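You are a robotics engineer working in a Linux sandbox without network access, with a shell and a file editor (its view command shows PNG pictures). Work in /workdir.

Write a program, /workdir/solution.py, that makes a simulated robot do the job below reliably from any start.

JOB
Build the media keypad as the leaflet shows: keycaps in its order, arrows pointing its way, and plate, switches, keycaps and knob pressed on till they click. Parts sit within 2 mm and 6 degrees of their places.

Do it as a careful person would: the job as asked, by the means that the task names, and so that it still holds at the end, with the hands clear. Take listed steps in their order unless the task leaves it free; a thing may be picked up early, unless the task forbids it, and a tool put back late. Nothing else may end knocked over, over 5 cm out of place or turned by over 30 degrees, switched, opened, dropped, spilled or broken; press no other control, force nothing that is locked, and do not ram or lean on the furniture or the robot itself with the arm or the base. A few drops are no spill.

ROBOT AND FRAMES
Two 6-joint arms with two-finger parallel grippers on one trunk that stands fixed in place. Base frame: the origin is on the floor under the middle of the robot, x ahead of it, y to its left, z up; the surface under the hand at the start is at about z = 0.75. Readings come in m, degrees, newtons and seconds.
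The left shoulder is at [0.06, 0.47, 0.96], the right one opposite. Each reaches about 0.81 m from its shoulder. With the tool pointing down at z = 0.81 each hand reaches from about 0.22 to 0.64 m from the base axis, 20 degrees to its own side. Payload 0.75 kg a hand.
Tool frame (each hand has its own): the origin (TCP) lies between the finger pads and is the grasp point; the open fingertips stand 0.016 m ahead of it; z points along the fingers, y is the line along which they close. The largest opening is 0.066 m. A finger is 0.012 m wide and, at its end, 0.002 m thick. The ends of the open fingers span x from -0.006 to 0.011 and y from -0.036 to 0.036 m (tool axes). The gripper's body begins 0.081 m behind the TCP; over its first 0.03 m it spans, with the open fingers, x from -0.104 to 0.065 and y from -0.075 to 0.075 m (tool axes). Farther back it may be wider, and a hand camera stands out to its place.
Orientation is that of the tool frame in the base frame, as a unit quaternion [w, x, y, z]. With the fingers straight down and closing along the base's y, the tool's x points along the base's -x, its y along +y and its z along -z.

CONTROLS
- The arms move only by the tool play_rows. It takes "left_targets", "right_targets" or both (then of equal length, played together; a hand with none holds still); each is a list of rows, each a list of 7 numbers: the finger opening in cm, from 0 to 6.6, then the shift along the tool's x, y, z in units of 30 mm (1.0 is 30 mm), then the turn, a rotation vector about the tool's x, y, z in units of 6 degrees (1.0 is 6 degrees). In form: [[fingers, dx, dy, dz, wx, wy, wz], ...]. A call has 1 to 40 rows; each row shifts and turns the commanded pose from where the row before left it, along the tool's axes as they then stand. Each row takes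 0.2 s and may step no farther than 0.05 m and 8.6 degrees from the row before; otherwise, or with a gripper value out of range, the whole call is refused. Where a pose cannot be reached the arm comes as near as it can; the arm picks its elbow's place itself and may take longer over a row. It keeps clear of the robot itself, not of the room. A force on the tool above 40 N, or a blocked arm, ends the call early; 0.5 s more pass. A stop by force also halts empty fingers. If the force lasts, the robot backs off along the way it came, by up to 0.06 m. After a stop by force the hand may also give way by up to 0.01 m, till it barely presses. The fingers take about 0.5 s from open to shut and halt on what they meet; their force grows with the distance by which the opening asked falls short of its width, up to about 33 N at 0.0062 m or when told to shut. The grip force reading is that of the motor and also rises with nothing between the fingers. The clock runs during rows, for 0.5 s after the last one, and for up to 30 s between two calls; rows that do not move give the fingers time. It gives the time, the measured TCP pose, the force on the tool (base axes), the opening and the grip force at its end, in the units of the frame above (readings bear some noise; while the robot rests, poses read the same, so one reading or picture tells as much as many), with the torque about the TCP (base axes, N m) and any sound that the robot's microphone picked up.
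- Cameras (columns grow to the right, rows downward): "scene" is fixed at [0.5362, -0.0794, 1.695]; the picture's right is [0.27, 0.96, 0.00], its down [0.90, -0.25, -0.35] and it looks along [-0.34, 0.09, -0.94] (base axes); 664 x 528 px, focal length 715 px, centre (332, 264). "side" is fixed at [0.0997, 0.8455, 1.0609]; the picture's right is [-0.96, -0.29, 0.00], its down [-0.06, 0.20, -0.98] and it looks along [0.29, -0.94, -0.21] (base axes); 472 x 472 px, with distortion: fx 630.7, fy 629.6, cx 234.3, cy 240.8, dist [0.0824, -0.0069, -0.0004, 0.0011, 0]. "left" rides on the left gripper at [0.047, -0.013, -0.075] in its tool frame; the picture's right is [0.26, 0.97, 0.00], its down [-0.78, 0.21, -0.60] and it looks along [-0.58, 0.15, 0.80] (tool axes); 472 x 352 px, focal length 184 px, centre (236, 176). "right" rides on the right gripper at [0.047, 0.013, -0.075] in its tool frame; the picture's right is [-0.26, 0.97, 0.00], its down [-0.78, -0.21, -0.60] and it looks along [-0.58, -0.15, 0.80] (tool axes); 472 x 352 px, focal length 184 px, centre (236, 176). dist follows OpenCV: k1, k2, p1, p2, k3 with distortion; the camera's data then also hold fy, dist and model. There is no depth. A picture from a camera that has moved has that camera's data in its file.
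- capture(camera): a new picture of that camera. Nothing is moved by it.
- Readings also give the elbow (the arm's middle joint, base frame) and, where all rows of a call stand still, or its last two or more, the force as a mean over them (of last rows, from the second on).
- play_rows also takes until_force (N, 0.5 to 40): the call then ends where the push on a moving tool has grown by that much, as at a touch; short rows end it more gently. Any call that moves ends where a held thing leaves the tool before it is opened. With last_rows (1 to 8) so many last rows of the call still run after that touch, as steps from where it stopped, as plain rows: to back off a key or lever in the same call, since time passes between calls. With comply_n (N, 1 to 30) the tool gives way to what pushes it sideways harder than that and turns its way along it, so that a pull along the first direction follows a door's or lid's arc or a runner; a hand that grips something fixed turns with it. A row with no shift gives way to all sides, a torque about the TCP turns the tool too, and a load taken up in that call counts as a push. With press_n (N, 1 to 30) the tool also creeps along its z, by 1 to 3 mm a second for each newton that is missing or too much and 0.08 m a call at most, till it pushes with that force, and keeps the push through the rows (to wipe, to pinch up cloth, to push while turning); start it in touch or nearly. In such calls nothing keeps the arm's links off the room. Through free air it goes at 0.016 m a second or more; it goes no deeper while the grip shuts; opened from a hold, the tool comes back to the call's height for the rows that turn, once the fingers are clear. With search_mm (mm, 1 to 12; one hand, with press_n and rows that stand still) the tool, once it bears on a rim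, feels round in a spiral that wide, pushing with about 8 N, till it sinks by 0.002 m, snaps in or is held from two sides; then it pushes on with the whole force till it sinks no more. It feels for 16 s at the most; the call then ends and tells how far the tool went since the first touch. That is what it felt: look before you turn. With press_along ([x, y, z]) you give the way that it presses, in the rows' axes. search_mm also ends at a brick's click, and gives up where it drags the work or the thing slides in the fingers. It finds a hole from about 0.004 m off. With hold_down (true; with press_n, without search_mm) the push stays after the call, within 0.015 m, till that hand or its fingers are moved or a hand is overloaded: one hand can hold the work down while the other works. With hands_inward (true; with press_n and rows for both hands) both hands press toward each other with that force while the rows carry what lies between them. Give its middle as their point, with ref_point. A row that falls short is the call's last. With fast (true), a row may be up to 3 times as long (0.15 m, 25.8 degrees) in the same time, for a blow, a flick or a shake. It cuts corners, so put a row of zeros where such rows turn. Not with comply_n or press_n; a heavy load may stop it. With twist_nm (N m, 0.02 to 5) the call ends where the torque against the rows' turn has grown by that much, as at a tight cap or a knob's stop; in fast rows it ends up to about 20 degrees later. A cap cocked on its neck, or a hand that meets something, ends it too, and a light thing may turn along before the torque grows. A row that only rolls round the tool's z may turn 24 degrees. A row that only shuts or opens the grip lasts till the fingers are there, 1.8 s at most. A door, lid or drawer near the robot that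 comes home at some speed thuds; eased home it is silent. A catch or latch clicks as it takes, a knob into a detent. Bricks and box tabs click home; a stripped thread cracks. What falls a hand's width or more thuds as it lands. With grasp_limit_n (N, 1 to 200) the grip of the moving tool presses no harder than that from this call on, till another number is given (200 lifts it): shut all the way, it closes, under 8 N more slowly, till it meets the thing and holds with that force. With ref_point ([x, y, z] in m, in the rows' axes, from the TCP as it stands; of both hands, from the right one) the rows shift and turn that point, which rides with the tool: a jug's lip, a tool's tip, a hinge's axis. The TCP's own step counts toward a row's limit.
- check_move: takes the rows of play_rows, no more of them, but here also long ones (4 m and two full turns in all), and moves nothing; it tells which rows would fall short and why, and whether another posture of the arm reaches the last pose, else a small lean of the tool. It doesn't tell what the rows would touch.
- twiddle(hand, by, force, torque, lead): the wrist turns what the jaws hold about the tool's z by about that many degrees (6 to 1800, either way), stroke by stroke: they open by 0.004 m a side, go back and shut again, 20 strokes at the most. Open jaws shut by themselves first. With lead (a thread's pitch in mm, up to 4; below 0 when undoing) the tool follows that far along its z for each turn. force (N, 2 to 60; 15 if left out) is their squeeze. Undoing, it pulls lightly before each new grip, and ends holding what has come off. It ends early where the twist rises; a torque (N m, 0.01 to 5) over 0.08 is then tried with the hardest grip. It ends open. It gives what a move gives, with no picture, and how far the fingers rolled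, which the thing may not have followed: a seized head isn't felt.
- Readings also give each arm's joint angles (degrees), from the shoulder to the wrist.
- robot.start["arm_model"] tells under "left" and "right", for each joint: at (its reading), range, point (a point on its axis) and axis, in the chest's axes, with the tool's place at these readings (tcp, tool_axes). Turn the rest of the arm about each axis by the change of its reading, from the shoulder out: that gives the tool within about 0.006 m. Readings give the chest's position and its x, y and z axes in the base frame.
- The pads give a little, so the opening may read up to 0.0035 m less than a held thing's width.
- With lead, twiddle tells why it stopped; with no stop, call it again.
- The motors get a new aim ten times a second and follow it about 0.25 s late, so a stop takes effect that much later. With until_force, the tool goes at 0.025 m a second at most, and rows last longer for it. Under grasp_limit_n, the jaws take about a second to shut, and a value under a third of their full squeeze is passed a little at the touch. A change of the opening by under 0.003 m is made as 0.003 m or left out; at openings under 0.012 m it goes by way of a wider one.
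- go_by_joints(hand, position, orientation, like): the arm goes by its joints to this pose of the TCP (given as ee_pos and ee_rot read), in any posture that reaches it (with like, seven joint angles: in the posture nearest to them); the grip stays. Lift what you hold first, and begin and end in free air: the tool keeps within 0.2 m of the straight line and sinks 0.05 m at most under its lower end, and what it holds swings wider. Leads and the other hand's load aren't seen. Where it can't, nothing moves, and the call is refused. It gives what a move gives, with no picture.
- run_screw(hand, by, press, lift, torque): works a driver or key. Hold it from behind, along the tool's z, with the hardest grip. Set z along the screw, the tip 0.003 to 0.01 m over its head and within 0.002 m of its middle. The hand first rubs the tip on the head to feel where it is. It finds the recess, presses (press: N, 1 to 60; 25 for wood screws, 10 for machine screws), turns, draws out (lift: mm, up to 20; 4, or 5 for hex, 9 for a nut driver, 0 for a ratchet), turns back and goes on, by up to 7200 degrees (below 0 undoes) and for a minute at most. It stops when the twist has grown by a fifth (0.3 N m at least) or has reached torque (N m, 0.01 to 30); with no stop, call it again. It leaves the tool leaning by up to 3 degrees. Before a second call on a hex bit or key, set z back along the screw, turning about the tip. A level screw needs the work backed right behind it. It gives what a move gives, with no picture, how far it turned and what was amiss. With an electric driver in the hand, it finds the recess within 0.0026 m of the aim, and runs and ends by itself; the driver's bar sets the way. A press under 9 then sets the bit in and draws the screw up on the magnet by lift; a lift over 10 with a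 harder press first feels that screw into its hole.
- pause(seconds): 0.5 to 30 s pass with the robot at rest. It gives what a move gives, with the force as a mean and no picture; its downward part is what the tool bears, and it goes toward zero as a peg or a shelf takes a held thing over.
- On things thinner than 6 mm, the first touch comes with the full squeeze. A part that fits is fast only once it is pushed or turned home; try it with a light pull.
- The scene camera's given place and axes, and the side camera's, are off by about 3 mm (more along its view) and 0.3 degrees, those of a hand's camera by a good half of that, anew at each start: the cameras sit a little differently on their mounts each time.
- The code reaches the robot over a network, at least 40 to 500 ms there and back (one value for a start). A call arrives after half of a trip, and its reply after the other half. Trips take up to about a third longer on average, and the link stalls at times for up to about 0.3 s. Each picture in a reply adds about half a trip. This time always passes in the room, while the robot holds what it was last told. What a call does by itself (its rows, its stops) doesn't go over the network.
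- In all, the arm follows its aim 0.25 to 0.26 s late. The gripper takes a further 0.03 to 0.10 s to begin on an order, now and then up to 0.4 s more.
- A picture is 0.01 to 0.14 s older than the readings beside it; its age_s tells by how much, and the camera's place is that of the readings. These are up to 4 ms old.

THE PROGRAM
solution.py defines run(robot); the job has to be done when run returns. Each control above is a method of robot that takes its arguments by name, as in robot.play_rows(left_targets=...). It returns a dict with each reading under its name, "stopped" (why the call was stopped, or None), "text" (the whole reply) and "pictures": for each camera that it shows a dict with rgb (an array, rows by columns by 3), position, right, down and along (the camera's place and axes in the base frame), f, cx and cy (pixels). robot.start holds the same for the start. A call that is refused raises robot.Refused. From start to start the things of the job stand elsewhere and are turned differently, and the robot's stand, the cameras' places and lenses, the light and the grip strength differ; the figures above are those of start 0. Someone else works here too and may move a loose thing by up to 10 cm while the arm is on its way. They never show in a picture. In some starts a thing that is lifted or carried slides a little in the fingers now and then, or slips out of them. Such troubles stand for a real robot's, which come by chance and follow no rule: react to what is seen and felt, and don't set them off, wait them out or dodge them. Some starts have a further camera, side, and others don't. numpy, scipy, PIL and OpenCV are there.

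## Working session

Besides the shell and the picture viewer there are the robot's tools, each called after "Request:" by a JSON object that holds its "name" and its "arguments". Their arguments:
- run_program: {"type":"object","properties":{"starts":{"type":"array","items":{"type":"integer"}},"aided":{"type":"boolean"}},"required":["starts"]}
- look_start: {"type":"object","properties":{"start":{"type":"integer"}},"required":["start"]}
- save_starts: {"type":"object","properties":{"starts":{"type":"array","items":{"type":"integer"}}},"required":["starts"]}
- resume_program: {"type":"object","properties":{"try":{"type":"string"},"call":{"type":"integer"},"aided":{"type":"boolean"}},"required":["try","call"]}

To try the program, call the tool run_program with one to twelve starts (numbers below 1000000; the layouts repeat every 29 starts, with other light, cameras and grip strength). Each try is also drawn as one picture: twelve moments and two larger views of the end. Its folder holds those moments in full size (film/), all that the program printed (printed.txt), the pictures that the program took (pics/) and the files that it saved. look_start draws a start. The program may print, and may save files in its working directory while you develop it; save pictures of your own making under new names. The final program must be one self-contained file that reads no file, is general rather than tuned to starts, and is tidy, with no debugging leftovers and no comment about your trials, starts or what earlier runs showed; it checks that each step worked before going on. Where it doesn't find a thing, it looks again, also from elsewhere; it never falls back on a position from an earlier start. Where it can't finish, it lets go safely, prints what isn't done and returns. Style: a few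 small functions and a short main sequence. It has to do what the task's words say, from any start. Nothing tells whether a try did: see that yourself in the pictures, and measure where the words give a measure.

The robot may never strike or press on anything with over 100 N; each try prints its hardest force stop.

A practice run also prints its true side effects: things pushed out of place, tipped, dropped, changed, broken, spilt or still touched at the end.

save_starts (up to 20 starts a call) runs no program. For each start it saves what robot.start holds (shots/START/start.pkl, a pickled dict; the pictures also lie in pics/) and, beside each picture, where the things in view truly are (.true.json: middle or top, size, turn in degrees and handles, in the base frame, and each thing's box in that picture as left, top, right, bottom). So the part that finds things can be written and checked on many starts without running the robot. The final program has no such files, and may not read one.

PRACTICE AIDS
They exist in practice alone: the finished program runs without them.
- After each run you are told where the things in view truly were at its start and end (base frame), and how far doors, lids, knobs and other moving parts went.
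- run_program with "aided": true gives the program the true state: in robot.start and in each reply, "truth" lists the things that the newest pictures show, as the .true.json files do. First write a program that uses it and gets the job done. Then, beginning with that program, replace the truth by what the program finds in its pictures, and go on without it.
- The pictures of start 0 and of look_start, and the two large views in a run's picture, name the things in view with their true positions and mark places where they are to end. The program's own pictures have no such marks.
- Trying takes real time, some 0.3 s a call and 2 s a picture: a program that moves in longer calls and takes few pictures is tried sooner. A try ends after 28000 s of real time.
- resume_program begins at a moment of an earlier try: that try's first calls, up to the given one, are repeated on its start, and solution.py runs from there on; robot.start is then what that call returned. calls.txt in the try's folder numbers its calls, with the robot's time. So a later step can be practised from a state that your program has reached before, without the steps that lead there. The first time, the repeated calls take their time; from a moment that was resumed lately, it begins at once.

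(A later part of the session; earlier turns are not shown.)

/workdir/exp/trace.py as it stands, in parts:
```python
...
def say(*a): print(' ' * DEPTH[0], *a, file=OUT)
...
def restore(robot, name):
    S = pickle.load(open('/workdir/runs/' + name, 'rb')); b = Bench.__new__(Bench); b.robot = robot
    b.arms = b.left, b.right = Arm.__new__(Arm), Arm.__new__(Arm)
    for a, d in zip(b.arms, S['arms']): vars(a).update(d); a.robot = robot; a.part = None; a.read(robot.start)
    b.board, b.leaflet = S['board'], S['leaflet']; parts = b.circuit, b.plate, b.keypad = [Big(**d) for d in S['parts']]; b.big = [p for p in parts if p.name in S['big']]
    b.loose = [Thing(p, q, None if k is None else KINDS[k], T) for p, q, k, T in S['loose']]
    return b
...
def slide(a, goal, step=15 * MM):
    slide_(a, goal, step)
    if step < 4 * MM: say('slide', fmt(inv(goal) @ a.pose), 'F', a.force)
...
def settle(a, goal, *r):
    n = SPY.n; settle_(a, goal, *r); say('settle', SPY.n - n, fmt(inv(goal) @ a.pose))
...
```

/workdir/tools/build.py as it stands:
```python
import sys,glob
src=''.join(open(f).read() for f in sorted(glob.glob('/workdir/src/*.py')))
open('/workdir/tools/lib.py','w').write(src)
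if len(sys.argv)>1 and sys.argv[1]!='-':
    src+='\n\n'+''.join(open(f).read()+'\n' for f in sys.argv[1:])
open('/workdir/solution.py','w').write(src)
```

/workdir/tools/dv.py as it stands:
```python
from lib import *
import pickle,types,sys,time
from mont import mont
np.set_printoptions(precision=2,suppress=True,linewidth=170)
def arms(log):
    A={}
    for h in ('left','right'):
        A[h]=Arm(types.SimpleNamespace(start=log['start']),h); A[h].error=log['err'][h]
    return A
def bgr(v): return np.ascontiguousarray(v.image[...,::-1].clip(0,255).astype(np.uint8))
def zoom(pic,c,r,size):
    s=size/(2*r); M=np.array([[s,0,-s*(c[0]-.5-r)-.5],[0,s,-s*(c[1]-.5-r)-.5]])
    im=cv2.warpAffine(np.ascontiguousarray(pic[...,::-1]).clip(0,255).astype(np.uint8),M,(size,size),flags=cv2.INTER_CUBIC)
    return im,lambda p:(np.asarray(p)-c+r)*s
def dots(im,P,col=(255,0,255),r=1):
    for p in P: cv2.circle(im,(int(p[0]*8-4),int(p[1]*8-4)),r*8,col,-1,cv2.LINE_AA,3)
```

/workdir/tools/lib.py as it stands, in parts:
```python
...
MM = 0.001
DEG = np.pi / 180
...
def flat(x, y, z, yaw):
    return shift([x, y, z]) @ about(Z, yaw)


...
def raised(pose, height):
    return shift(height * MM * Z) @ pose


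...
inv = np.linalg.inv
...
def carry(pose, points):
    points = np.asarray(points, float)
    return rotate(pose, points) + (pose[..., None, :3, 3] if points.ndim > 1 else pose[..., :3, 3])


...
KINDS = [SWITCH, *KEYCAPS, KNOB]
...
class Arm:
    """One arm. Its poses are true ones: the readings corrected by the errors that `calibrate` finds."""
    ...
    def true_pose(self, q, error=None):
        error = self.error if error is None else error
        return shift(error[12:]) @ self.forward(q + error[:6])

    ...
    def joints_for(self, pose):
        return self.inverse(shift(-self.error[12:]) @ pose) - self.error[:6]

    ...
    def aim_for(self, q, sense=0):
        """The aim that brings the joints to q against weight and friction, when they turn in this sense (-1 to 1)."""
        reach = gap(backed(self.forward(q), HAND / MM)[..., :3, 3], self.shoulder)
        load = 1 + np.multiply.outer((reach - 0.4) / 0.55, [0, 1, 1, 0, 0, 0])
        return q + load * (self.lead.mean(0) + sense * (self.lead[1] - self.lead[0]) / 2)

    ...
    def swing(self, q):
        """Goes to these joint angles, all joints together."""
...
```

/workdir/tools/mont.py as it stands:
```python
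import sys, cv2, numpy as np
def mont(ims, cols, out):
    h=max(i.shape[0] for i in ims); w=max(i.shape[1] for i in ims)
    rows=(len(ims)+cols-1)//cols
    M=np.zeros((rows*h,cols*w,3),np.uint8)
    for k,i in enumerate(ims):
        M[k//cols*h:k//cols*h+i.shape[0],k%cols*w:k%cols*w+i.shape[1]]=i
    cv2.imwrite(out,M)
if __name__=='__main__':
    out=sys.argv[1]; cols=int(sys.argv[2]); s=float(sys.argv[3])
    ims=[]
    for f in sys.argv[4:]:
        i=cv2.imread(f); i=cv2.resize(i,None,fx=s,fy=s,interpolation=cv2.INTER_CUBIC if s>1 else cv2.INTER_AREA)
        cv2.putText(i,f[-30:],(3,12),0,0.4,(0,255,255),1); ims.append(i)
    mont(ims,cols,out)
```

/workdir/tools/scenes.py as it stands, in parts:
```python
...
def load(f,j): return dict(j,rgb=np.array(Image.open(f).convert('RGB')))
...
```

Request:
{"name": "resume_program", "arguments": {"try": "051_start23", "call": 223, "aided": true}}

```text
start 23: the program ran to its end; ended at 349 s after 15 calls; force stops 0; side effects: kp switch2 is still touched; picture: runs/054_start23/film.png
truly, at the start (base frame, m): keypad case middle [0.35, 0.091, 0.774], turned 28.0 degrees; keypad circuit board middle [0.384, 0.261, 0.779], turned -90.0 degrees; switch plate middle [0.294, 0.261, 0.771], turned -90.0 degrees; key switch middle [0.243, -0.132, 0.768], turned -160.0 degrees; key switch middle [0.435, -0.094, 0.768], turned -8.0 degrees; key switch middle [0.278, -0.256, 0.757], turned -36.0 degrees; key switch middle [0.314, -0.012, 0.768], turned 42.0 degrees; key switch middle [0.24, -0.019, 0.768], turned 85.0 degrees; keycap middle [0.423, -0.148, 0.765], turned -9.0 degrees; keycap middle [0.249, -0.054, 0.765], turned 16.0 degrees; keycap middle [0.429, -0.272, 0.754], turned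 93.0 degrees; keycap middle [0.387, -0.023, 0.765], turned -107.0 degrees; keycap middle [0.237, -0.192, 0.765], turned -58.0 degrees; knurled knob middle [0.358, -0.213, 0.769], turned 105.0 degrees; project board middle [0.339, 0.066, 0.759], turned -90.0 degrees; precision screwdriver middle [0.573, -0.222, 0.756], turned -6.0 degrees
truly, at the end (base frame, m): keypad case middle [0.35, 0.091, 0.774], turned 27.0 degrees; keypad circuit board middle [0.349, 0.091, 0.79], turned -153.0 degrees; switch plate middle [0.35, 0.091, 0.784], turned -153.0 degrees; key switch middle [0.243, -0.132, 0.768], turned -160.0 degrees; key switch middle [0.435, -0.094, 0.768], turned -8.0 degrees; key switch middle [0.398, 0.115, 0.793], turned -63.0 degrees; key switch middle [0.314, -0.012, 0.768], turned 42.0 degrees; key switch middle [0.24, -0.019, 0.768], turned 85.0 degrees; keycap middle [0.423, -0.148, 0.765], turned -9.0 degrees; keycap middle [0.249, -0.055, 0.765], turned 16.0 degrees; keycap middle [0.429, -0.272, 0.754], turned 93.0 degrees; keycap middle [0.368, 0.043, 0.765], turned -104.0 degrees; keycap middle [0.237, -0.192, 0.765], turned -58.0 degrees; knurled knob middle [0.358, -0.213, 0.769], turned 105.0 degrees; project board middle [0.339, 0.066, 0.759], turned -90.0 degrees; leaflet middle [0.568, 0.06, 0.883], turned -90.0 degrees
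(-1.8, -1.2) landed [-0.9 -1.1 -1. ] F5.9: [-0.9 -1.2 -1.2] [-0.4 -1.6 -0.6] [-0.4 -0.8 -1.4] [-0.4 -1.4 -1.1] [-0.5 -0.8 -1.5] [-0.5 -2.2 -0.5] [-13.2  12.1   5.4] 1
end #15
```

```bash
cd /workdir/tools; cat > t_bias.py <<'EOF'
from dv import *
import glob,collections
A=collections.defaultdict(list)
for r in sys.argv[1:]:
  for d in sorted(glob.glob(f'/workdir/runs/{r}*')):
    P=pickle.load(open(d+'/pics.pkl','rb')); rows=[]
    for tag,pic,C,T,w,truth,fits,side in P:
        if tag!='insert' or len(fits)<2 or not truth or np.ptp(fits[-1][0][:,0])<.1: continue
        kind=[k for k in KINDS if k.edges.shape==fits[0][0].shape and np.allclose(k.edges,fits[0][0])]
        pl=[t for t in truth if 'switch plate' in t['name']]
        if not kind or not pl: continue
        kind=kind[0]; nm={'switch':'key switch','knob':'knob'}.get(kind.name,'keycap'); c=[t for t in truth if nm in t['name']]
        if not c: continue
        sw=min(c,key=lambda t:np.linalg.norm(t['centre']-T[:3,3]))
        F=flat(*pl[0]['centre'],pl[0]['yaw']*DEG); K=fits[-1][2]
        true=carry(inv(F),sw['centre'])/MM; seen=carry(inv(K)@fits[-2][2],[0,0,{'key switch':.0075,'keycap':.0045,'knob':.008}[nm]])/MM-[0,0,23.1]
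        s=np.sign((inv(K)@T)[0,0]); e=(seen-true)*[s,-s,1]
        if abs(e).max()<5: A[nm].append(e); rows+=[e]*(nm=='key switch')
    if rows: print(d[14:],len(rows),np.mean(rows,0).round(1),end=';')
print()
for k,v in A.items(): print(k,len(v),np.mean(v,0),np.std(v,0))
EOF
python3 t_bias.py 051 044
```

```text
051_start20 5 [ 0.4 -0.3  0. ];051_start23 6 [ 0.5 -0.   0.1];051_start25 5 [ 0.3 -0.1  0. ];051_start28 4 [ 0.3 -0.2  0.3];051_start58 4 [ 0.4 -0.7 -0.5];051_start59 4 [ 0.5  0.1 -0. ];051_start62 5 [-0.   0.  -0.3];051_start66 4 [ 0.1  0.2 -0.1];044_start11 5 [-0.1  0.1 -1.1];044_start13 3 [-0.3  0.1 -0.3];044_start15 5 [ 0.1  0.1 -0.3];044_start18 5 [ 0.3  0.1 -0.4];044_start19 5 [ 0.2  0.2 -1.2];044_start2 5 [ 0.2  0.  -0.1];044_start22 5 [ 0.4 -0.5 -0.5];044_start3 5 [-0.2 -0.  -0.5];044_start5 5 [ 0.3  0.2 -0.2];044_start6 8 [ 0.2  0.3 -0.2];044_start9 5 [ 0.2  0.4 -0.6];
key switch 93 [ 0.21  0.02 -0.31] [0.46 0.46 0.54]
keycap 60 [-0.64  0.17 -1.32] [0.53 0.47 0.71]
knob 12 [-0.72 -0.06 -1.82] [0.45 0.43 0.71]
```

```bash
cd /workdir/tools; cat > t_try2.py <<'EOF'
import glob,re,sys,numpy as np
R=[]
for r in sys.argv[1:]:
    for d in sorted(glob.glob(f'/workdir/runs/{r}*')):
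        kind=None; n=None
        for l in open(d+'/out.txt'):
            m=re.match(r' *> fit_small #\d+ t\d+ +(.*?) -?[\d.]+$',l)
            if m: kind=m[1].split()[-1]; n=None
            if '> insert' in l: n=0
            if '> recover' in l or '> press_on' in l: n=None
            if n is None or kind!='switch': continue
            m=re.match(r' *settle (\d+) \[(.*)\]',l)
            if m: st=[int(m[1])]+[float(x) for x in m[2].split()[:3]]; sl=None
            m=re.match(r' *slide \[(.*?)\]',l)
            if m and sl is None: sl=[float(x) for x in m[1].split()[:3]]
            m=re.match(r' *< lower \[(.*)\]',l)
            if m:
                if n<3: R.append(st+sl+[float(m[1].split()[2])])
                n+=1
R=np.array(R); ok=R[:,-1]<3.5; np.set_printoptions(precision=2,suppress=True,linewidth=200)
print(len(R),ok.mean(),'iters',np.bincount(R[:,0].astype(int)))
for name,v in (('settle',np.hypot(R[:,1],R[:,2])),('settle max',abs(R[:,1:3]).max(1)),('slide max',abs(R[:,4:6]).max(1))):
    print(name,[(a,int(((v>=a)&(v<b)).sum()),round(ok[(v>=a)&(v<b)].mean(),2)) for a,b in ((0,.25),(.25,.45),(.45,.65),(.65,.9),(.9,9))])
for i,nm in ((4,'x'),(5,'y')): print(nm,[(a,int(((R[:,i]>=a)&(R[:,i]<b)).sum()),round(ok[(R[:,i]>=a)&(R[:,i]<b)].mean(),2)) for a,b in ((-9,-.65),(-.65,-.25),(-.25,.25),(.25,.65),(.65,9))])
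print('drift',(R[:,4:6]-R[:,1:3]).std(0),'settle',R[:,1:3].std(0))
EOF
python3 t_try2.py 051 044
```

```text
122 0.680327868852459 iters [ 0 12 20 13 16 61]
settle [(0, 11, np.float64(0.82)), (0.25, 24, np.float64(0.83)), (0.45, 36, np.float64(0.86)), (0.65, 8, np.float64(0.62)), (0.9, 42, np.float64(0.4))]
settle max [(0, 12, np.float64(0.83)), (0.25, 29, np.float64(0.83)), (0.45, 31, np.float64(0.84)), (0.65, 10, np.float64(0.8)), (0.9, 39, np.float64(0.36))]
slide max [(0, 12, np.float64(0.92)), (0.25, 23, np.float64(0.91)), (0.45, 25, np.float64(0.88)), (0.65, 15, np.float64(0.67)), (0.9, 46, np.float64(0.39))]
x [(-9, 15, np.float64(0.2)), (-0.65, 21, np.float64(0.71)), (-0.25, 33, np.float64(0.79)), (0.25, 31, np.float64(0.81)), (0.65, 21, np.float64(0.62))]
y [(-9, 20, np.float64(0.55)), (-0.65, 24, np.float64(0.79)), (-0.25, 41, np.float64(0.83)), (0.25, 18, np.float64(0.61)), (0.65, 19, np.float64(0.42))]
drift [1.41 0.94] settle [2.12 1.62]
```

```bash
cd /workdir; cd tools; python3 - <<'EOF'
import glob,re,numpy as np,collections
R=collections.defaultdict(list)
for d in sorted(glob.glob('/workdir/runs/051*')+glob.glob('/workdir/runs/044*')):
    ctx=None
    for l in open(d+'/out.txt'):
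        m=re.match(r' *> (pick_up|set_down|insert|lay_down|press_on|take_big)',l)
        if m: ctx=m[1]
        m=re.match(r' *> fit_small #\d+ t\d+ +(.*?) -?[\d.]+$',l)
        if m: kind=m[1].split()[-1]
        m=re.match(r' *settle (\d+) \[(.*)\]',l)
        if m and ctx: R[ctx+(kind if ctx=='insert' else '')].append([int(m[1])]+[float(x) for x in m[2].split()]+[int(d.split('start')[1])])
np.set_printoptions(precision=1,suppress=True,linewidth=200)
for k,v in R.items(): v=np.array(v); print(k,len(v),np.bincount(v[:,0].astype(int))[1:], (np.hypot(v[:,1],v[:,2])>1).mean().round(2))
v=np.array(R['insertswitch']); print(v[np.hypot(v[:,1],v[:,2])>1.3][:30])
EOF
```

```text
lay_down 279 [ 33  40  27  29 150] 0.3
press_on 47 [14  7  7  4 15] 0.15
pick_up 354 [121  97  49  40  47] 0.11
set_down 176 [56 56 23 15 26] 0.12
insertswitch 142 [14 20 14 16 78] 0.36
insertkeycap 60 [ 9 18  9  5 19] 0.15
insertknob 13 [2 2 0 1 8] 0.46
take_big 92 [22 23 14  9 24] 0.16
[[   5.     3.2    0.8   -6.     0.4    0.8    0.3   11. ]
 [   5.     3.6   -0.    -6.     0.4    0.6   -0.1   11. ]
 [   5.    -3.5   -0.7   -5.5   -0.2   -0.6   -0.1   11. ]
 [   5.     3.1   -0.4    6.2    0.6    0.9    0.3   11. ]
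 [   5.    -2.     0.1   -2.4   -0.2   -0.2    0.1   11. ]
 [   5.    -1.8   -1.6   -0.8    0.3   -0.2   -0.    13. ]
 [   5.    -1.4   -0.5    1.     0.2    0.2   -0.1   13. ]
 [   5.     2.3    4.7   -3.    -0.5    0.4    0.3   13. ]
 [   5.     2.4   -3.2   -5.3    0.2   -0.     0.3   13. ]
 [   5.    -1.3    0.1    1.5   -0.1    0.1   -0.3   13. ]
 [   5.    21.   -11.7    6.1   10.1    0.5 -125.3   13. ]
 [   5.    43.4  -11.3    4.3   14.5    3.  -118.9   13. ]
 [   5.    -1.3    0.3    0.9    0.1   -0.1    0.1    2. ]
 [   5.     0.2   -1.3   -0.5    0.1   -0.3    0.    22. ]
 [   5.    -0.7    1.3    1.9   -0.4    0.2    0.1   22. ]
 [   5.    -0.5    2.3    1.8   -0.4    0.1   -0.2    5. ]
 [   5.    -1.4    0.7    0.3   -0.3   -0.2   35.8    6. ]
 [   5.    -1.8    1.1   -0.6    0.1   -0.    32.4    6. ]
 [   5.     0.1   -2.     0.3    0.6   -0.1   28.9    6. ]
 [   5.    -1.5   -1.    -1.     0.1   -0.3   25.7    6. ]
 [   5.    -1.8    5.8   -5.2   -0.6    0.2   -6.3    6. ]
 [   5.     1.9    6.4   -1.3   -0.7    1.     0.2    6. ]
 [   5.     1.6   -7.8   -2.6    0.9   -0.6    0.2    6. ]
 [   5.    -2.1    6.6   -4.4   -0.6    0.4    0.4    6. ]
 [   5.     0.1   -1.5    1.7    0.2    0.2   -0.1   23. ]
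 [   5.    -0.5   -1.4   -0.5    0.3    0.2    0.1   23. ]
 [   5.     0.7    1.3    0.    -0.1    0.1   -0.1   23. ]
 [   5.    -0.1   -2.     0.5    0.1    0.2    0.1   23. ]
 [   5.     0.7    1.2   -0.9   -0.1    0.    -0.3   23. ]
 [   5.     0.4    1.8   -2.    -0.3    0.3   -0.    23. ]]
```

```bash
cd /workdir; cat > exp/e24.py <<'EOF'
def main(robot):
    b = restore(robot, '051_start23/' + sorted([f for f in __import__('os').listdir('/workdir/runs/051_start23') if f.startswith('ck')], key=lambda f: int(f[2:-4]))[2]); a = b.left
    a.grip = 0; start = a.pose; a.aim = a.aim_for(a.joints)
    a.slide(raised(start, 20)); a.swing(a.joints_for(raised(start, 12)))
    play_ = Arm.play
    for h in (12, 12, 2.5):
        goal = raised(start, h); q = a.joints_for(goal)
        def play(a, aims):
            play_(a, aims); print('  ', ((a.pose - goal)[:3, 3] / MM).round(1), ((a.joints - q) / DEG).round(2), 'lead', ((a.aim - q) / DEG).round(2), a.force[2])
        way = a.joints_for(raised(goal, -4.5)) - q; print(h, 'way', (way / DEG).round(2), (q / DEG).round())
        a.slide(raised(goal, 4)); Arm.play = play
        a.settle(goal, -Z, 0); Arm.play = play_
EOF
python3 tools/build.py exp/trace.py exp/e24.py
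```

```text
(no output)
```

Request:
{"name": "resume_program", "arguments": {"try": "051_start23", "call": 223}}

```text
start 23: the program ran to its end; ended at 358 s after 20 calls; force stops 0; side effects: kp switch2 is still touched; picture: runs/055_start23/film.png
truly, at the start (base frame, m): keypad case middle [0.35, 0.091, 0.774], turned 28.0 degrees; keypad circuit board middle [0.384, 0.261, 0.779], turned -90.0 degrees; switch plate middle [0.294, 0.261, 0.771], turned -90.0 degrees; key switch middle [0.243, -0.132, 0.768], turned -160.0 degrees; key switch middle [0.435, -0.094, 0.768], turned -8.0 degrees; key switch middle [0.278, -0.256, 0.757], turned -36.0 degrees; key switch middle [0.314, -0.012, 0.768], turned 42.0 degrees; key switch middle [0.24, -0.019, 0.768], turned 85.0 degrees; keycap middle [0.423, -0.148, 0.765], turned -9.0 degrees; keycap middle [0.249, -0.054, 0.765], turned 16.0 degrees; keycap middle [0.429, -0.272, 0.754], turned 93.0 degrees; keycap middle [0.387, -0.023, 0.765], turned -107.0 degrees; keycap middle [0.237, -0.192, 0.765], turned -58.0 degrees; knurled knob middle [0.358, -0.213, 0.769], turned 105.0 degrees; project board middle [0.339, 0.066, 0.759], turned -90.0 degrees; precision screwdriver middle [0.573, -0.222, 0.756], turned -6.0 degrees
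truly, at the end (base frame, m): keypad case middle [0.35, 0.091, 0.774], turned 28.0 degrees; keypad circuit board middle [0.349, 0.091, 0.79], turned -152.0 degrees; switch plate middle [0.35, 0.091, 0.784], turned -152.0 degrees; key switch middle [0.243, -0.132, 0.768], turned -160.0 degrees; key switch middle [0.435, -0.094, 0.768], turned -8.0 degrees; key switch middle [0.395, 0.116, 0.798], turned -63.0 degrees; key switch middle [0.314, -0.012, 0.768], turned 42.0 degrees; key switch middle [0.24, -0.019, 0.768], turned 85.0 degrees; keycap middle [0.423, -0.148, 0.765], turned -9.0 degrees; keycap middle [0.249, -0.055, 0.765], turned 16.0 degrees; keycap middle [0.429, -0.272, 0.754], turned 93.0 degrees; keycap middle [0.368, 0.043, 0.765], turned -104.0 degrees; keycap middle [0.237, -0.192, 0.765], turned -58.0 degrees; knurled knob middle [0.358, -0.213, 0.769], turned 105.0 degrees; project board middle [0.339, 0.066, 0.759], turned -90.0 degrees; leaflet middle [0.568, 0.06, 0.883], turned -90.0 degrees
12 way [ 0.    0.43  0.17 -0.01 -0.6   0.03] [-47.  38.  81.  -0.  63. 109.]
   [ 1.  -0.5  0.2] [ 0.08  0.26 -0.54 -0.07  0.43  0.28] lead [ 0.14 -0.34 -0.45  0.15  0.22  0.09] 2.6
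   [-0.5 -1.3 -0.4] [-0.23 -0.02  0.11  0.22 -0.37 -0.61] lead [ 0.08 -0.58  0.06  0.21 -0.13 -0.13] 3.2
   [-0.5 -0.1 -2. ] [-0.15  0.29 -0.11  0.27  0.05  0.03] lead [ 0.21 -0.57 -0.02  0.08  0.09  0.24] 2.7
   [-0.7 -0.6  1.7] [-0.02 -0.36  0.29 -0.24 -0.23 -0.07] lead [ 0.3  -0.77  0.05 -0.09  0.06  0.22] 2.4
   [0.8 1.3 1.7] [ 0.19 -0.38  0.34 -0.05 -0.21  0.16] lead [ 0.31 -0.52 -0.15  0.06  0.2   0.26] 4.0
12 way [ 0.    0.43  0.17 -0.01 -0.6   0.03] [-47.  38.  81.  -0.  63. 109.]
   [0.6 0.6 0.2] [ 0.05 -0.   -0.04  0.15  0.08  0.04] lead [ 0.2  -0.25 -0.39  0.09  0.32  0.17] 3.1
   [ 1.5 -1.1 -1.5] [ 0.13  0.54 -0.66 -0.25  0.25  0.19] lead [ 0.16 -0.25 -0.35 -0.03  0.26  0.14] 3.1
   [-1.5 -1.4 -1.8] [-0.27  0.29 -0.16  0.09  0.06 -0.12] lead [ 0.08 -0.63  0.12  0.12  0.11  0.02] 3.0
   [0.1 1.  0.1] [ 0.06 -0.01 -0.01  0.1   0.21 -0.04] lead [ 0.24 -0.83  0.22  0.07  0.07  0.09] 3.4
   [-1.8 -1.5  1.5] [-0.29 -0.35  0.33  0.04 -0.29 -0.26] lead [ 0.21 -0.83  0.23  0.01 -0.06  0.12] 3.7
2.5 way [ 0.    0.44  0.14 -0.01 -0.59  0.03] [-47.  39.  81.  -0.  62. 109.]
   [-0.1  0.   0.2] [ 0.02 -0.1   0.14 -0.08 -0.14 -0.38] lead [ 0.39 -0.58 -0.   -0.02  0.12  0.28] 3.4
   [ 0.5  1.8 -0.8] [ 0.27  0.24 -0.26 -0.23  0.55  0.64] lead [ 0.37 -0.49 -0.13  0.05  0.23  0.58] 2.7
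   [ 0.1  0.3 -0.2] [ 0.07 -0.23  0.47 -0.1  -0.59  0.01] lead [ 0.21 -0.65  0.05  0.18 -0.1   0.19] 3.6
   [ 1.1 -0.2  0.8] [-0.07  0.19 -0.54  0.41  0.52 -0.25] lead [ 0.17 -0.49 -0.28  0.24  0.26  0.19] 3.4
   [-1.1  0.2  1.1] [-0.13 -0.24  0.21  0.17  0.07  0.15] lead [ 0.21 -0.63  0.1  -0.01 -0.06  0.34] 3.6
end #20
```

```bash
cd /workdir; cat > exp/e24.py <<'EOF'
def main(robot):
    b = restore(robot, '051_start23/' + sorted([f for f in __import__('os').listdir('/workdir/runs/051_start23') if f.startswith('ck')], key=lambda f: int(f[2:-4]))[2]); a = b.left
    a.grip = 0; start = a.pose; a.aim = a.aim_for(a.joints)
    a.slide(raised(start, 20)); a.swing(a.joints_for(raised(start, 12)))
    goal = raised(start, 12); q = a.joints_for(goal); way = a.joints_for(raised(goal, -4.5)) - q
    sense = np.sign(way + np.array([1, 0, 0, 1, 0, 1]) * 0.1 * DEG); back = q - 0.7 * way - sense * 0.25 * DEG
    for n, hold in ((4, 0), (4, 2), (8, 0)):
      for i in range(5):
        a.play([a.aim_for(back, -1.3 * sense)] * 2 + list(a.aim_for(np.linspace(back, q, n)[1:], sense)) + [a.aim_for(q, sense)] * hold)
        j = np.delete(a.reply['left_joint angles'], 2) * [a.handed, 1, 1, a.handed, 1, a.handed]
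        say(n, hold, ((a.pose - goal)[:3, 3] / MM).round(1), ((a.joints - q) / DEG).round(2), (j - q / DEG).round(2), ((a.true_pose(j * DEG) - goal)[:3, 3] / MM).round(1))
EOF
python3 tools/build.py exp/trace.py exp/e24.py
```

```text
(no output)
```

Request:
{"name": "resume_program", "arguments": {"try": "051_start23", "call": 223}}

```text
start 23: the program ran to its end; ended at 361 s after 17 calls; force stops 0; side effects: kp switch2 is still touched; picture: runs/056_start23/film.png
truly, at the start (base frame, m): keypad case middle [0.35, 0.091, 0.774], turned 28.0 degrees; keypad circuit board middle [0.384, 0.261, 0.779], turned -90.0 degrees; switch plate middle [0.294, 0.261, 0.771], turned -90.0 degrees; key switch middle [0.243, -0.132, 0.768], turned -160.0 degrees; key switch middle [0.435, -0.094, 0.768], turned -8.0 degrees; key switch middle [0.278, -0.256, 0.757], turned -36.0 degrees; key switch middle [0.314, -0.012, 0.768], turned 42.0 degrees; key switch middle [0.24, -0.019, 0.768], turned 85.0 degrees; keycap middle [0.423, -0.148, 0.765], turned -9.0 degrees; keycap middle [0.249, -0.054, 0.765], turned 16.0 degrees; keycap middle [0.429, -0.272, 0.754], turned 93.0 degrees; keycap middle [0.387, -0.023, 0.765], turned -107.0 degrees; keycap middle [0.237, -0.192, 0.765], turned -58.0 degrees; knurled knob middle [0.358, -0.213, 0.769], turned 105.0 degrees; project board middle [0.339, 0.066, 0.759], turned -90.0 degrees; precision screwdriver middle [0.573, -0.222, 0.756], turned -6.0 degrees
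truly, at the end (base frame, m): keypad case middle [0.35, 0.091, 0.774], turned 28.0 degrees; keypad circuit board middle [0.349, 0.091, 0.79], turned -152.0 degrees; switch plate middle [0.35, 0.091, 0.784], turned -152.0 degrees; key switch middle [0.243, -0.132, 0.768], turned -160.0 degrees; key switch middle [0.435, -0.094, 0.768], turned -8.0 degrees; key switch middle [0.395, 0.114, 0.806], turned -63.0 degrees; key switch middle [0.314, -0.012, 0.768], turned 42.0 degrees; key switch middle [0.24, -0.019, 0.768], turned 85.0 degrees; keycap middle [0.423, -0.148, 0.765], turned -9.0 degrees; keycap middle [0.249, -0.055, 0.765], turned 16.0 degrees; keycap middle [0.429, -0.272, 0.754], turned 93.0 degrees; keycap middle [0.368, 0.043, 0.765], turned -104.0 degrees; keycap middle [0.237, -0.192, 0.765], turned -58.0 degrees; knurled knob middle [0.358, -0.213, 0.769], turned 105.0 degrees; project board middle [0.339, 0.066, 0.759], turned -90.0 degrees; leaflet middle [0.568, 0.06, 0.883], turned -90.0 degrees
end #17
```

```bash
cd /workdir; cat runs/056*/out.txt
```

```text
 4 0 [ 0.6 -0.1 -1. ] [ 0.01  0.3  -0.35  0.1   0.25  0.13] [ 0.05  0.35 -0.39  0.17  0.38  0.05] [ 0.8  0.5 -1.2]
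 4 0 [-0.5  1.4 -2.3] [ 0.04  0.36 -0.17  0.08  0.41  0.17] [ 0.05  0.35 -0.09  0.07  0.48  0.25] [-0.9  1.8 -2.5]
 4 0 [-0.3 -2.5 -0.6] [-0.22  0.24 -0.33 -0.   -0.07 -0.39] [-0.25  0.15 -0.29  0.07 -0.12 -0.35] [-0.2 -2.6  0. ]
 4 0 [ 1.2 -2.6 -0.7] [-0.15  0.42 -0.65  0.11  0.01 -0.37] [-0.15  0.35 -0.49  0.17 -0.12 -0.35] [ 1.2 -2.3 -0.8]
 4 0 [-0.3 -1.7  0.5] [-0.2   0.01 -0.13  0.11 -0.09 -0.42] [-0.15  0.05 -0.19  0.07  0.08 -0.35] [-0.3 -1.3  0.4]
 4 2 [ 0.8 -0.6  1. ] [-0.01  0.05 -0.32  0.07  0.21 -0.1 ] [-0.05  0.05 -0.39  0.17  0.28 -0.05] [ 0.9 -0.8  1.3]
 4 2 [ 0.8  1.7 -1.4] [0.11 0.16 0.01 0.29 0.07 0.28] [ 0.05  0.15  0.01  0.37 -0.02  0.25] [ 0.9  1.3 -1.4]
 4 2 [ 0.6 -0.1 -0.3] [-0.03  0.2  -0.3   0.21  0.25 -0.18] [-0.05  0.15 -0.29  0.17  0.18 -0.05] [ 0.6 -0.5  0. ]
 4 2 [ 2.8 -1.9 -0.5] [ 0.05  0.43 -0.72  0.05 -0.03 -0.03] [ 0.05  0.45 -0.79  0.17  0.08 -0.05] [ 3.  -1.7 -0.3]
 4 2 [ 1.3 -2.  -1.3] [-0.17  0.6  -0.85  0.31  0.33 -0.14] [-0.15  0.55 -0.79  0.27  0.28 -0.05] [ 1.3 -2.  -1.1]
 8 0 [ 0.5 -2.4  0. ] [-0.15  0.11 -0.22 -0.02 -0.3  -0.31] [-0.15  0.15 -0.29  0.07 -0.12 -0.25] [ 0.5 -2.   0. ]
 8 0 [-0.1 -1.2 -0.2] [-0.13  0.28 -0.48  0.09  0.4  -0.23] [-0.15  0.25 -0.49  0.17  0.38 -0.25] [ 0.1 -1.2  0.1]
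 8 0 [-2.4  0.9 -4.1] [-0.14  0.47  0.03  0.03  0.27 -0.2 ] [-0.15  0.45  0.11  0.07  0.18 -0.15] [-2.5  1.  -4.3]
 8 0 [-1.7 -1.  -0.4] [-0.32 -0.04  0.16  0.25 -0.14 -0.13] [-0.35 -0.05  0.21  0.37 -0.22 -0.15] [-1.6 -1.  -0.6]
 8 0 [-1.2 -1.2  0.1] [-0.33 -0.04  0.05  0.35 -0.08 -0.33] [-0.35 -0.05  0.01  0.37 -0.02 -0.25] [-1.3 -1.3  0.3]
 end #17 t361 cpu 1 pics 0
```

```bash
cd /workdir; cat > exp/e24.py <<'EOF'
def main(robot):
    b = restore(robot, '051_start23/' + sorted([f for f in __import__('os').listdir('/workdir/runs/051_start23') if f.startswith('ck')], key=lambda f: int(f[2:-4]))[2]); a = b.left
    a.grip = 0; start = a.pose; a.aim = a.aim_for(a.joints)
    a.slide(raised(start, 30)); a.swing(a.joints_for(raised(start, 30)))
    goal = raised(start, 30); q = a.joints_for(goal); sense = np.array([1, 1, 1, 1, -1, 1]); base = a.aim_for(q)
    for k in [-1.2, -1.2] + list(np.arange(0, 1.21, .1)) + [1.2, 1.2, .6, .6, .3, 0, -.2, -.4, -.6, -.8]:
        a.play([base + sense * k * DEG])
        say('%.1f' % k, ((a.joints - q) / DEG * sense).round(2))
EOF
python3 tools/build.py exp/trace.py exp/e24.py
```

```text
(no output)
```

Request:
{"name": "resume_program", "arguments": {"try": "051_start23", "call": 223}}

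```text
start 23: the program ran to its end; ended at 352 s after 27 calls; force stops 0; side effects: kp switch2 is still touched; picture: runs/057_start23/film.png
truly, at the start (base frame, m): keypad case middle [0.35, 0.091, 0.774], turned 28.0 degrees; keypad circuit board middle [0.384, 0.261, 0.779], turned -90.0 degrees; switch plate middle [0.294, 0.261, 0.771], turned -90.0 degrees; key switch middle [0.243, -0.132, 0.768], turned -160.0 degrees; key switch middle [0.435, -0.094, 0.768], turned -8.0 degrees; key switch middle [0.278, -0.256, 0.757], turned -36.0 degrees; key switch middle [0.314, -0.012, 0.768], turned 42.0 degrees; key switch middle [0.24, -0.019, 0.768], turned 85.0 degrees; keycap middle [0.423, -0.148, 0.765], turned -9.0 degrees; keycap middle [0.249, -0.054, 0.765], turned 16.0 degrees; keycap middle [0.429, -0.272, 0.754], turned 93.0 degrees; keycap middle [0.387, -0.023, 0.765], turned -107.0 degrees; keycap middle [0.237, -0.192, 0.765], turned -58.0 degrees; knurled knob middle [0.358, -0.213, 0.769], turned 105.0 degrees; project board middle [0.339, 0.066, 0.759], turned -90.0 degrees; precision screwdriver middle [0.573, -0.222, 0.756], turned -6.0 degrees
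truly, at the end (base frame, m): keypad case middle [0.35, 0.091, 0.774], turned 27.0 degrees; keypad circuit board middle [0.349, 0.091, 0.79], turned -152.0 degrees; switch plate middle [0.35, 0.091, 0.784], turned -152.0 degrees; key switch middle [0.243, -0.132, 0.768], turned -160.0 degrees; key switch middle [0.435, -0.094, 0.768], turned -8.0 degrees; key switch middle [0.391, 0.11, 0.827], turned -63.0 degrees; key switch middle [0.314, -0.012, 0.768], turned 42.0 degrees; key switch middle [0.24, -0.019, 0.768], turned 85.0 degrees; keycap middle [0.423, -0.148, 0.765], turned -9.0 degrees; keycap middle [0.249, -0.055, 0.765], turned 16.0 degrees; keycap middle [0.429, -0.272, 0.754], turned 93.0 degrees; keycap middle [0.368, 0.043, 0.765], turned -104.0 degrees; keycap middle [0.237, -0.192, 0.765], turned -58.0 degrees; knurled knob middle [0.358, -0.213, 0.769], turned 105.0 degrees; project board middle [0.339, 0.066, 0.759], turned -90.0 degrees; leaflet middle [0.568, 0.06, 0.883], turned -90.0 degrees
end #27
```

```bash
cd /workdir; cat runs/057*/out.txt
```

```text
 -1.2 [-1.02 -0.3  -0.91 -1.02 -1.17 -0.79]
 -1.2 [-1.02 -0.32 -1.06 -1.08 -1.24 -0.77]
 0.0 [-0.26 -0.38 -0.69 -0.16 -0.3  -0.52]
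 0.1 [-0.31 -0.28 -0.69  0.01 -0.25 -0.62]
 0.2 [-0.23 -0.31 -0.53  0.3  -0.09 -0.22]
 0.3 [-0.06 -0.31 -0.31  0.26 -0.03  0.11]
 0.4 [ 0.15 -0.34  0.18  0.27  0.43  0.18]
 0.5 [ 0.19 -0.28  0.14  0.45  0.41  0.39]
 0.6 [ 0.39 -0.13  0.18  0.52  0.5   0.31]
 0.7 [ 0.5  -0.05  0.14  0.56  0.7   0.4 ]
 0.8 [0.51 0.14 0.26 0.69 0.81 0.36]
 0.9 [0.53 0.32 0.32 1.   0.82 0.37]
 1.0 [0.68 0.58 0.27 0.99 0.63 0.53]
 1.1 [0.73 0.53 0.48 1.04 0.94 0.55]
 1.2 [0.85 0.6  0.56 1.22 1.06 0.7 ]
 1.2 [0.86 0.58 0.64 1.22 1.12 0.71]
 1.2 [0.88 0.58 0.69 1.22 1.17 0.73]
 0.6 [0.79 0.62 0.67 0.75 0.79 0.72]
 0.6 [0.73 0.62 0.67 0.74 0.78 0.68]
 0.3 [0.34 0.69 0.45 0.43 0.21 0.55]
 0.0 [ 0.05  0.64  0.42  0.08 -0.06  0.17]
 -0.2 [-0.19  0.61 -0.04 -0.   -0.45 -0.15]
 -0.4 [-0.32  0.39 -0.24 -0.14 -0.67 -0.11]
 -0.6 [-0.65  0.24 -0.56 -0.18 -0.89 -0.9 ]
 -0.8 [-0.63 -0.03 -0.53 -0.76 -0.91 -0.86]
 end #27 t352 cpu 1 pics 0
```

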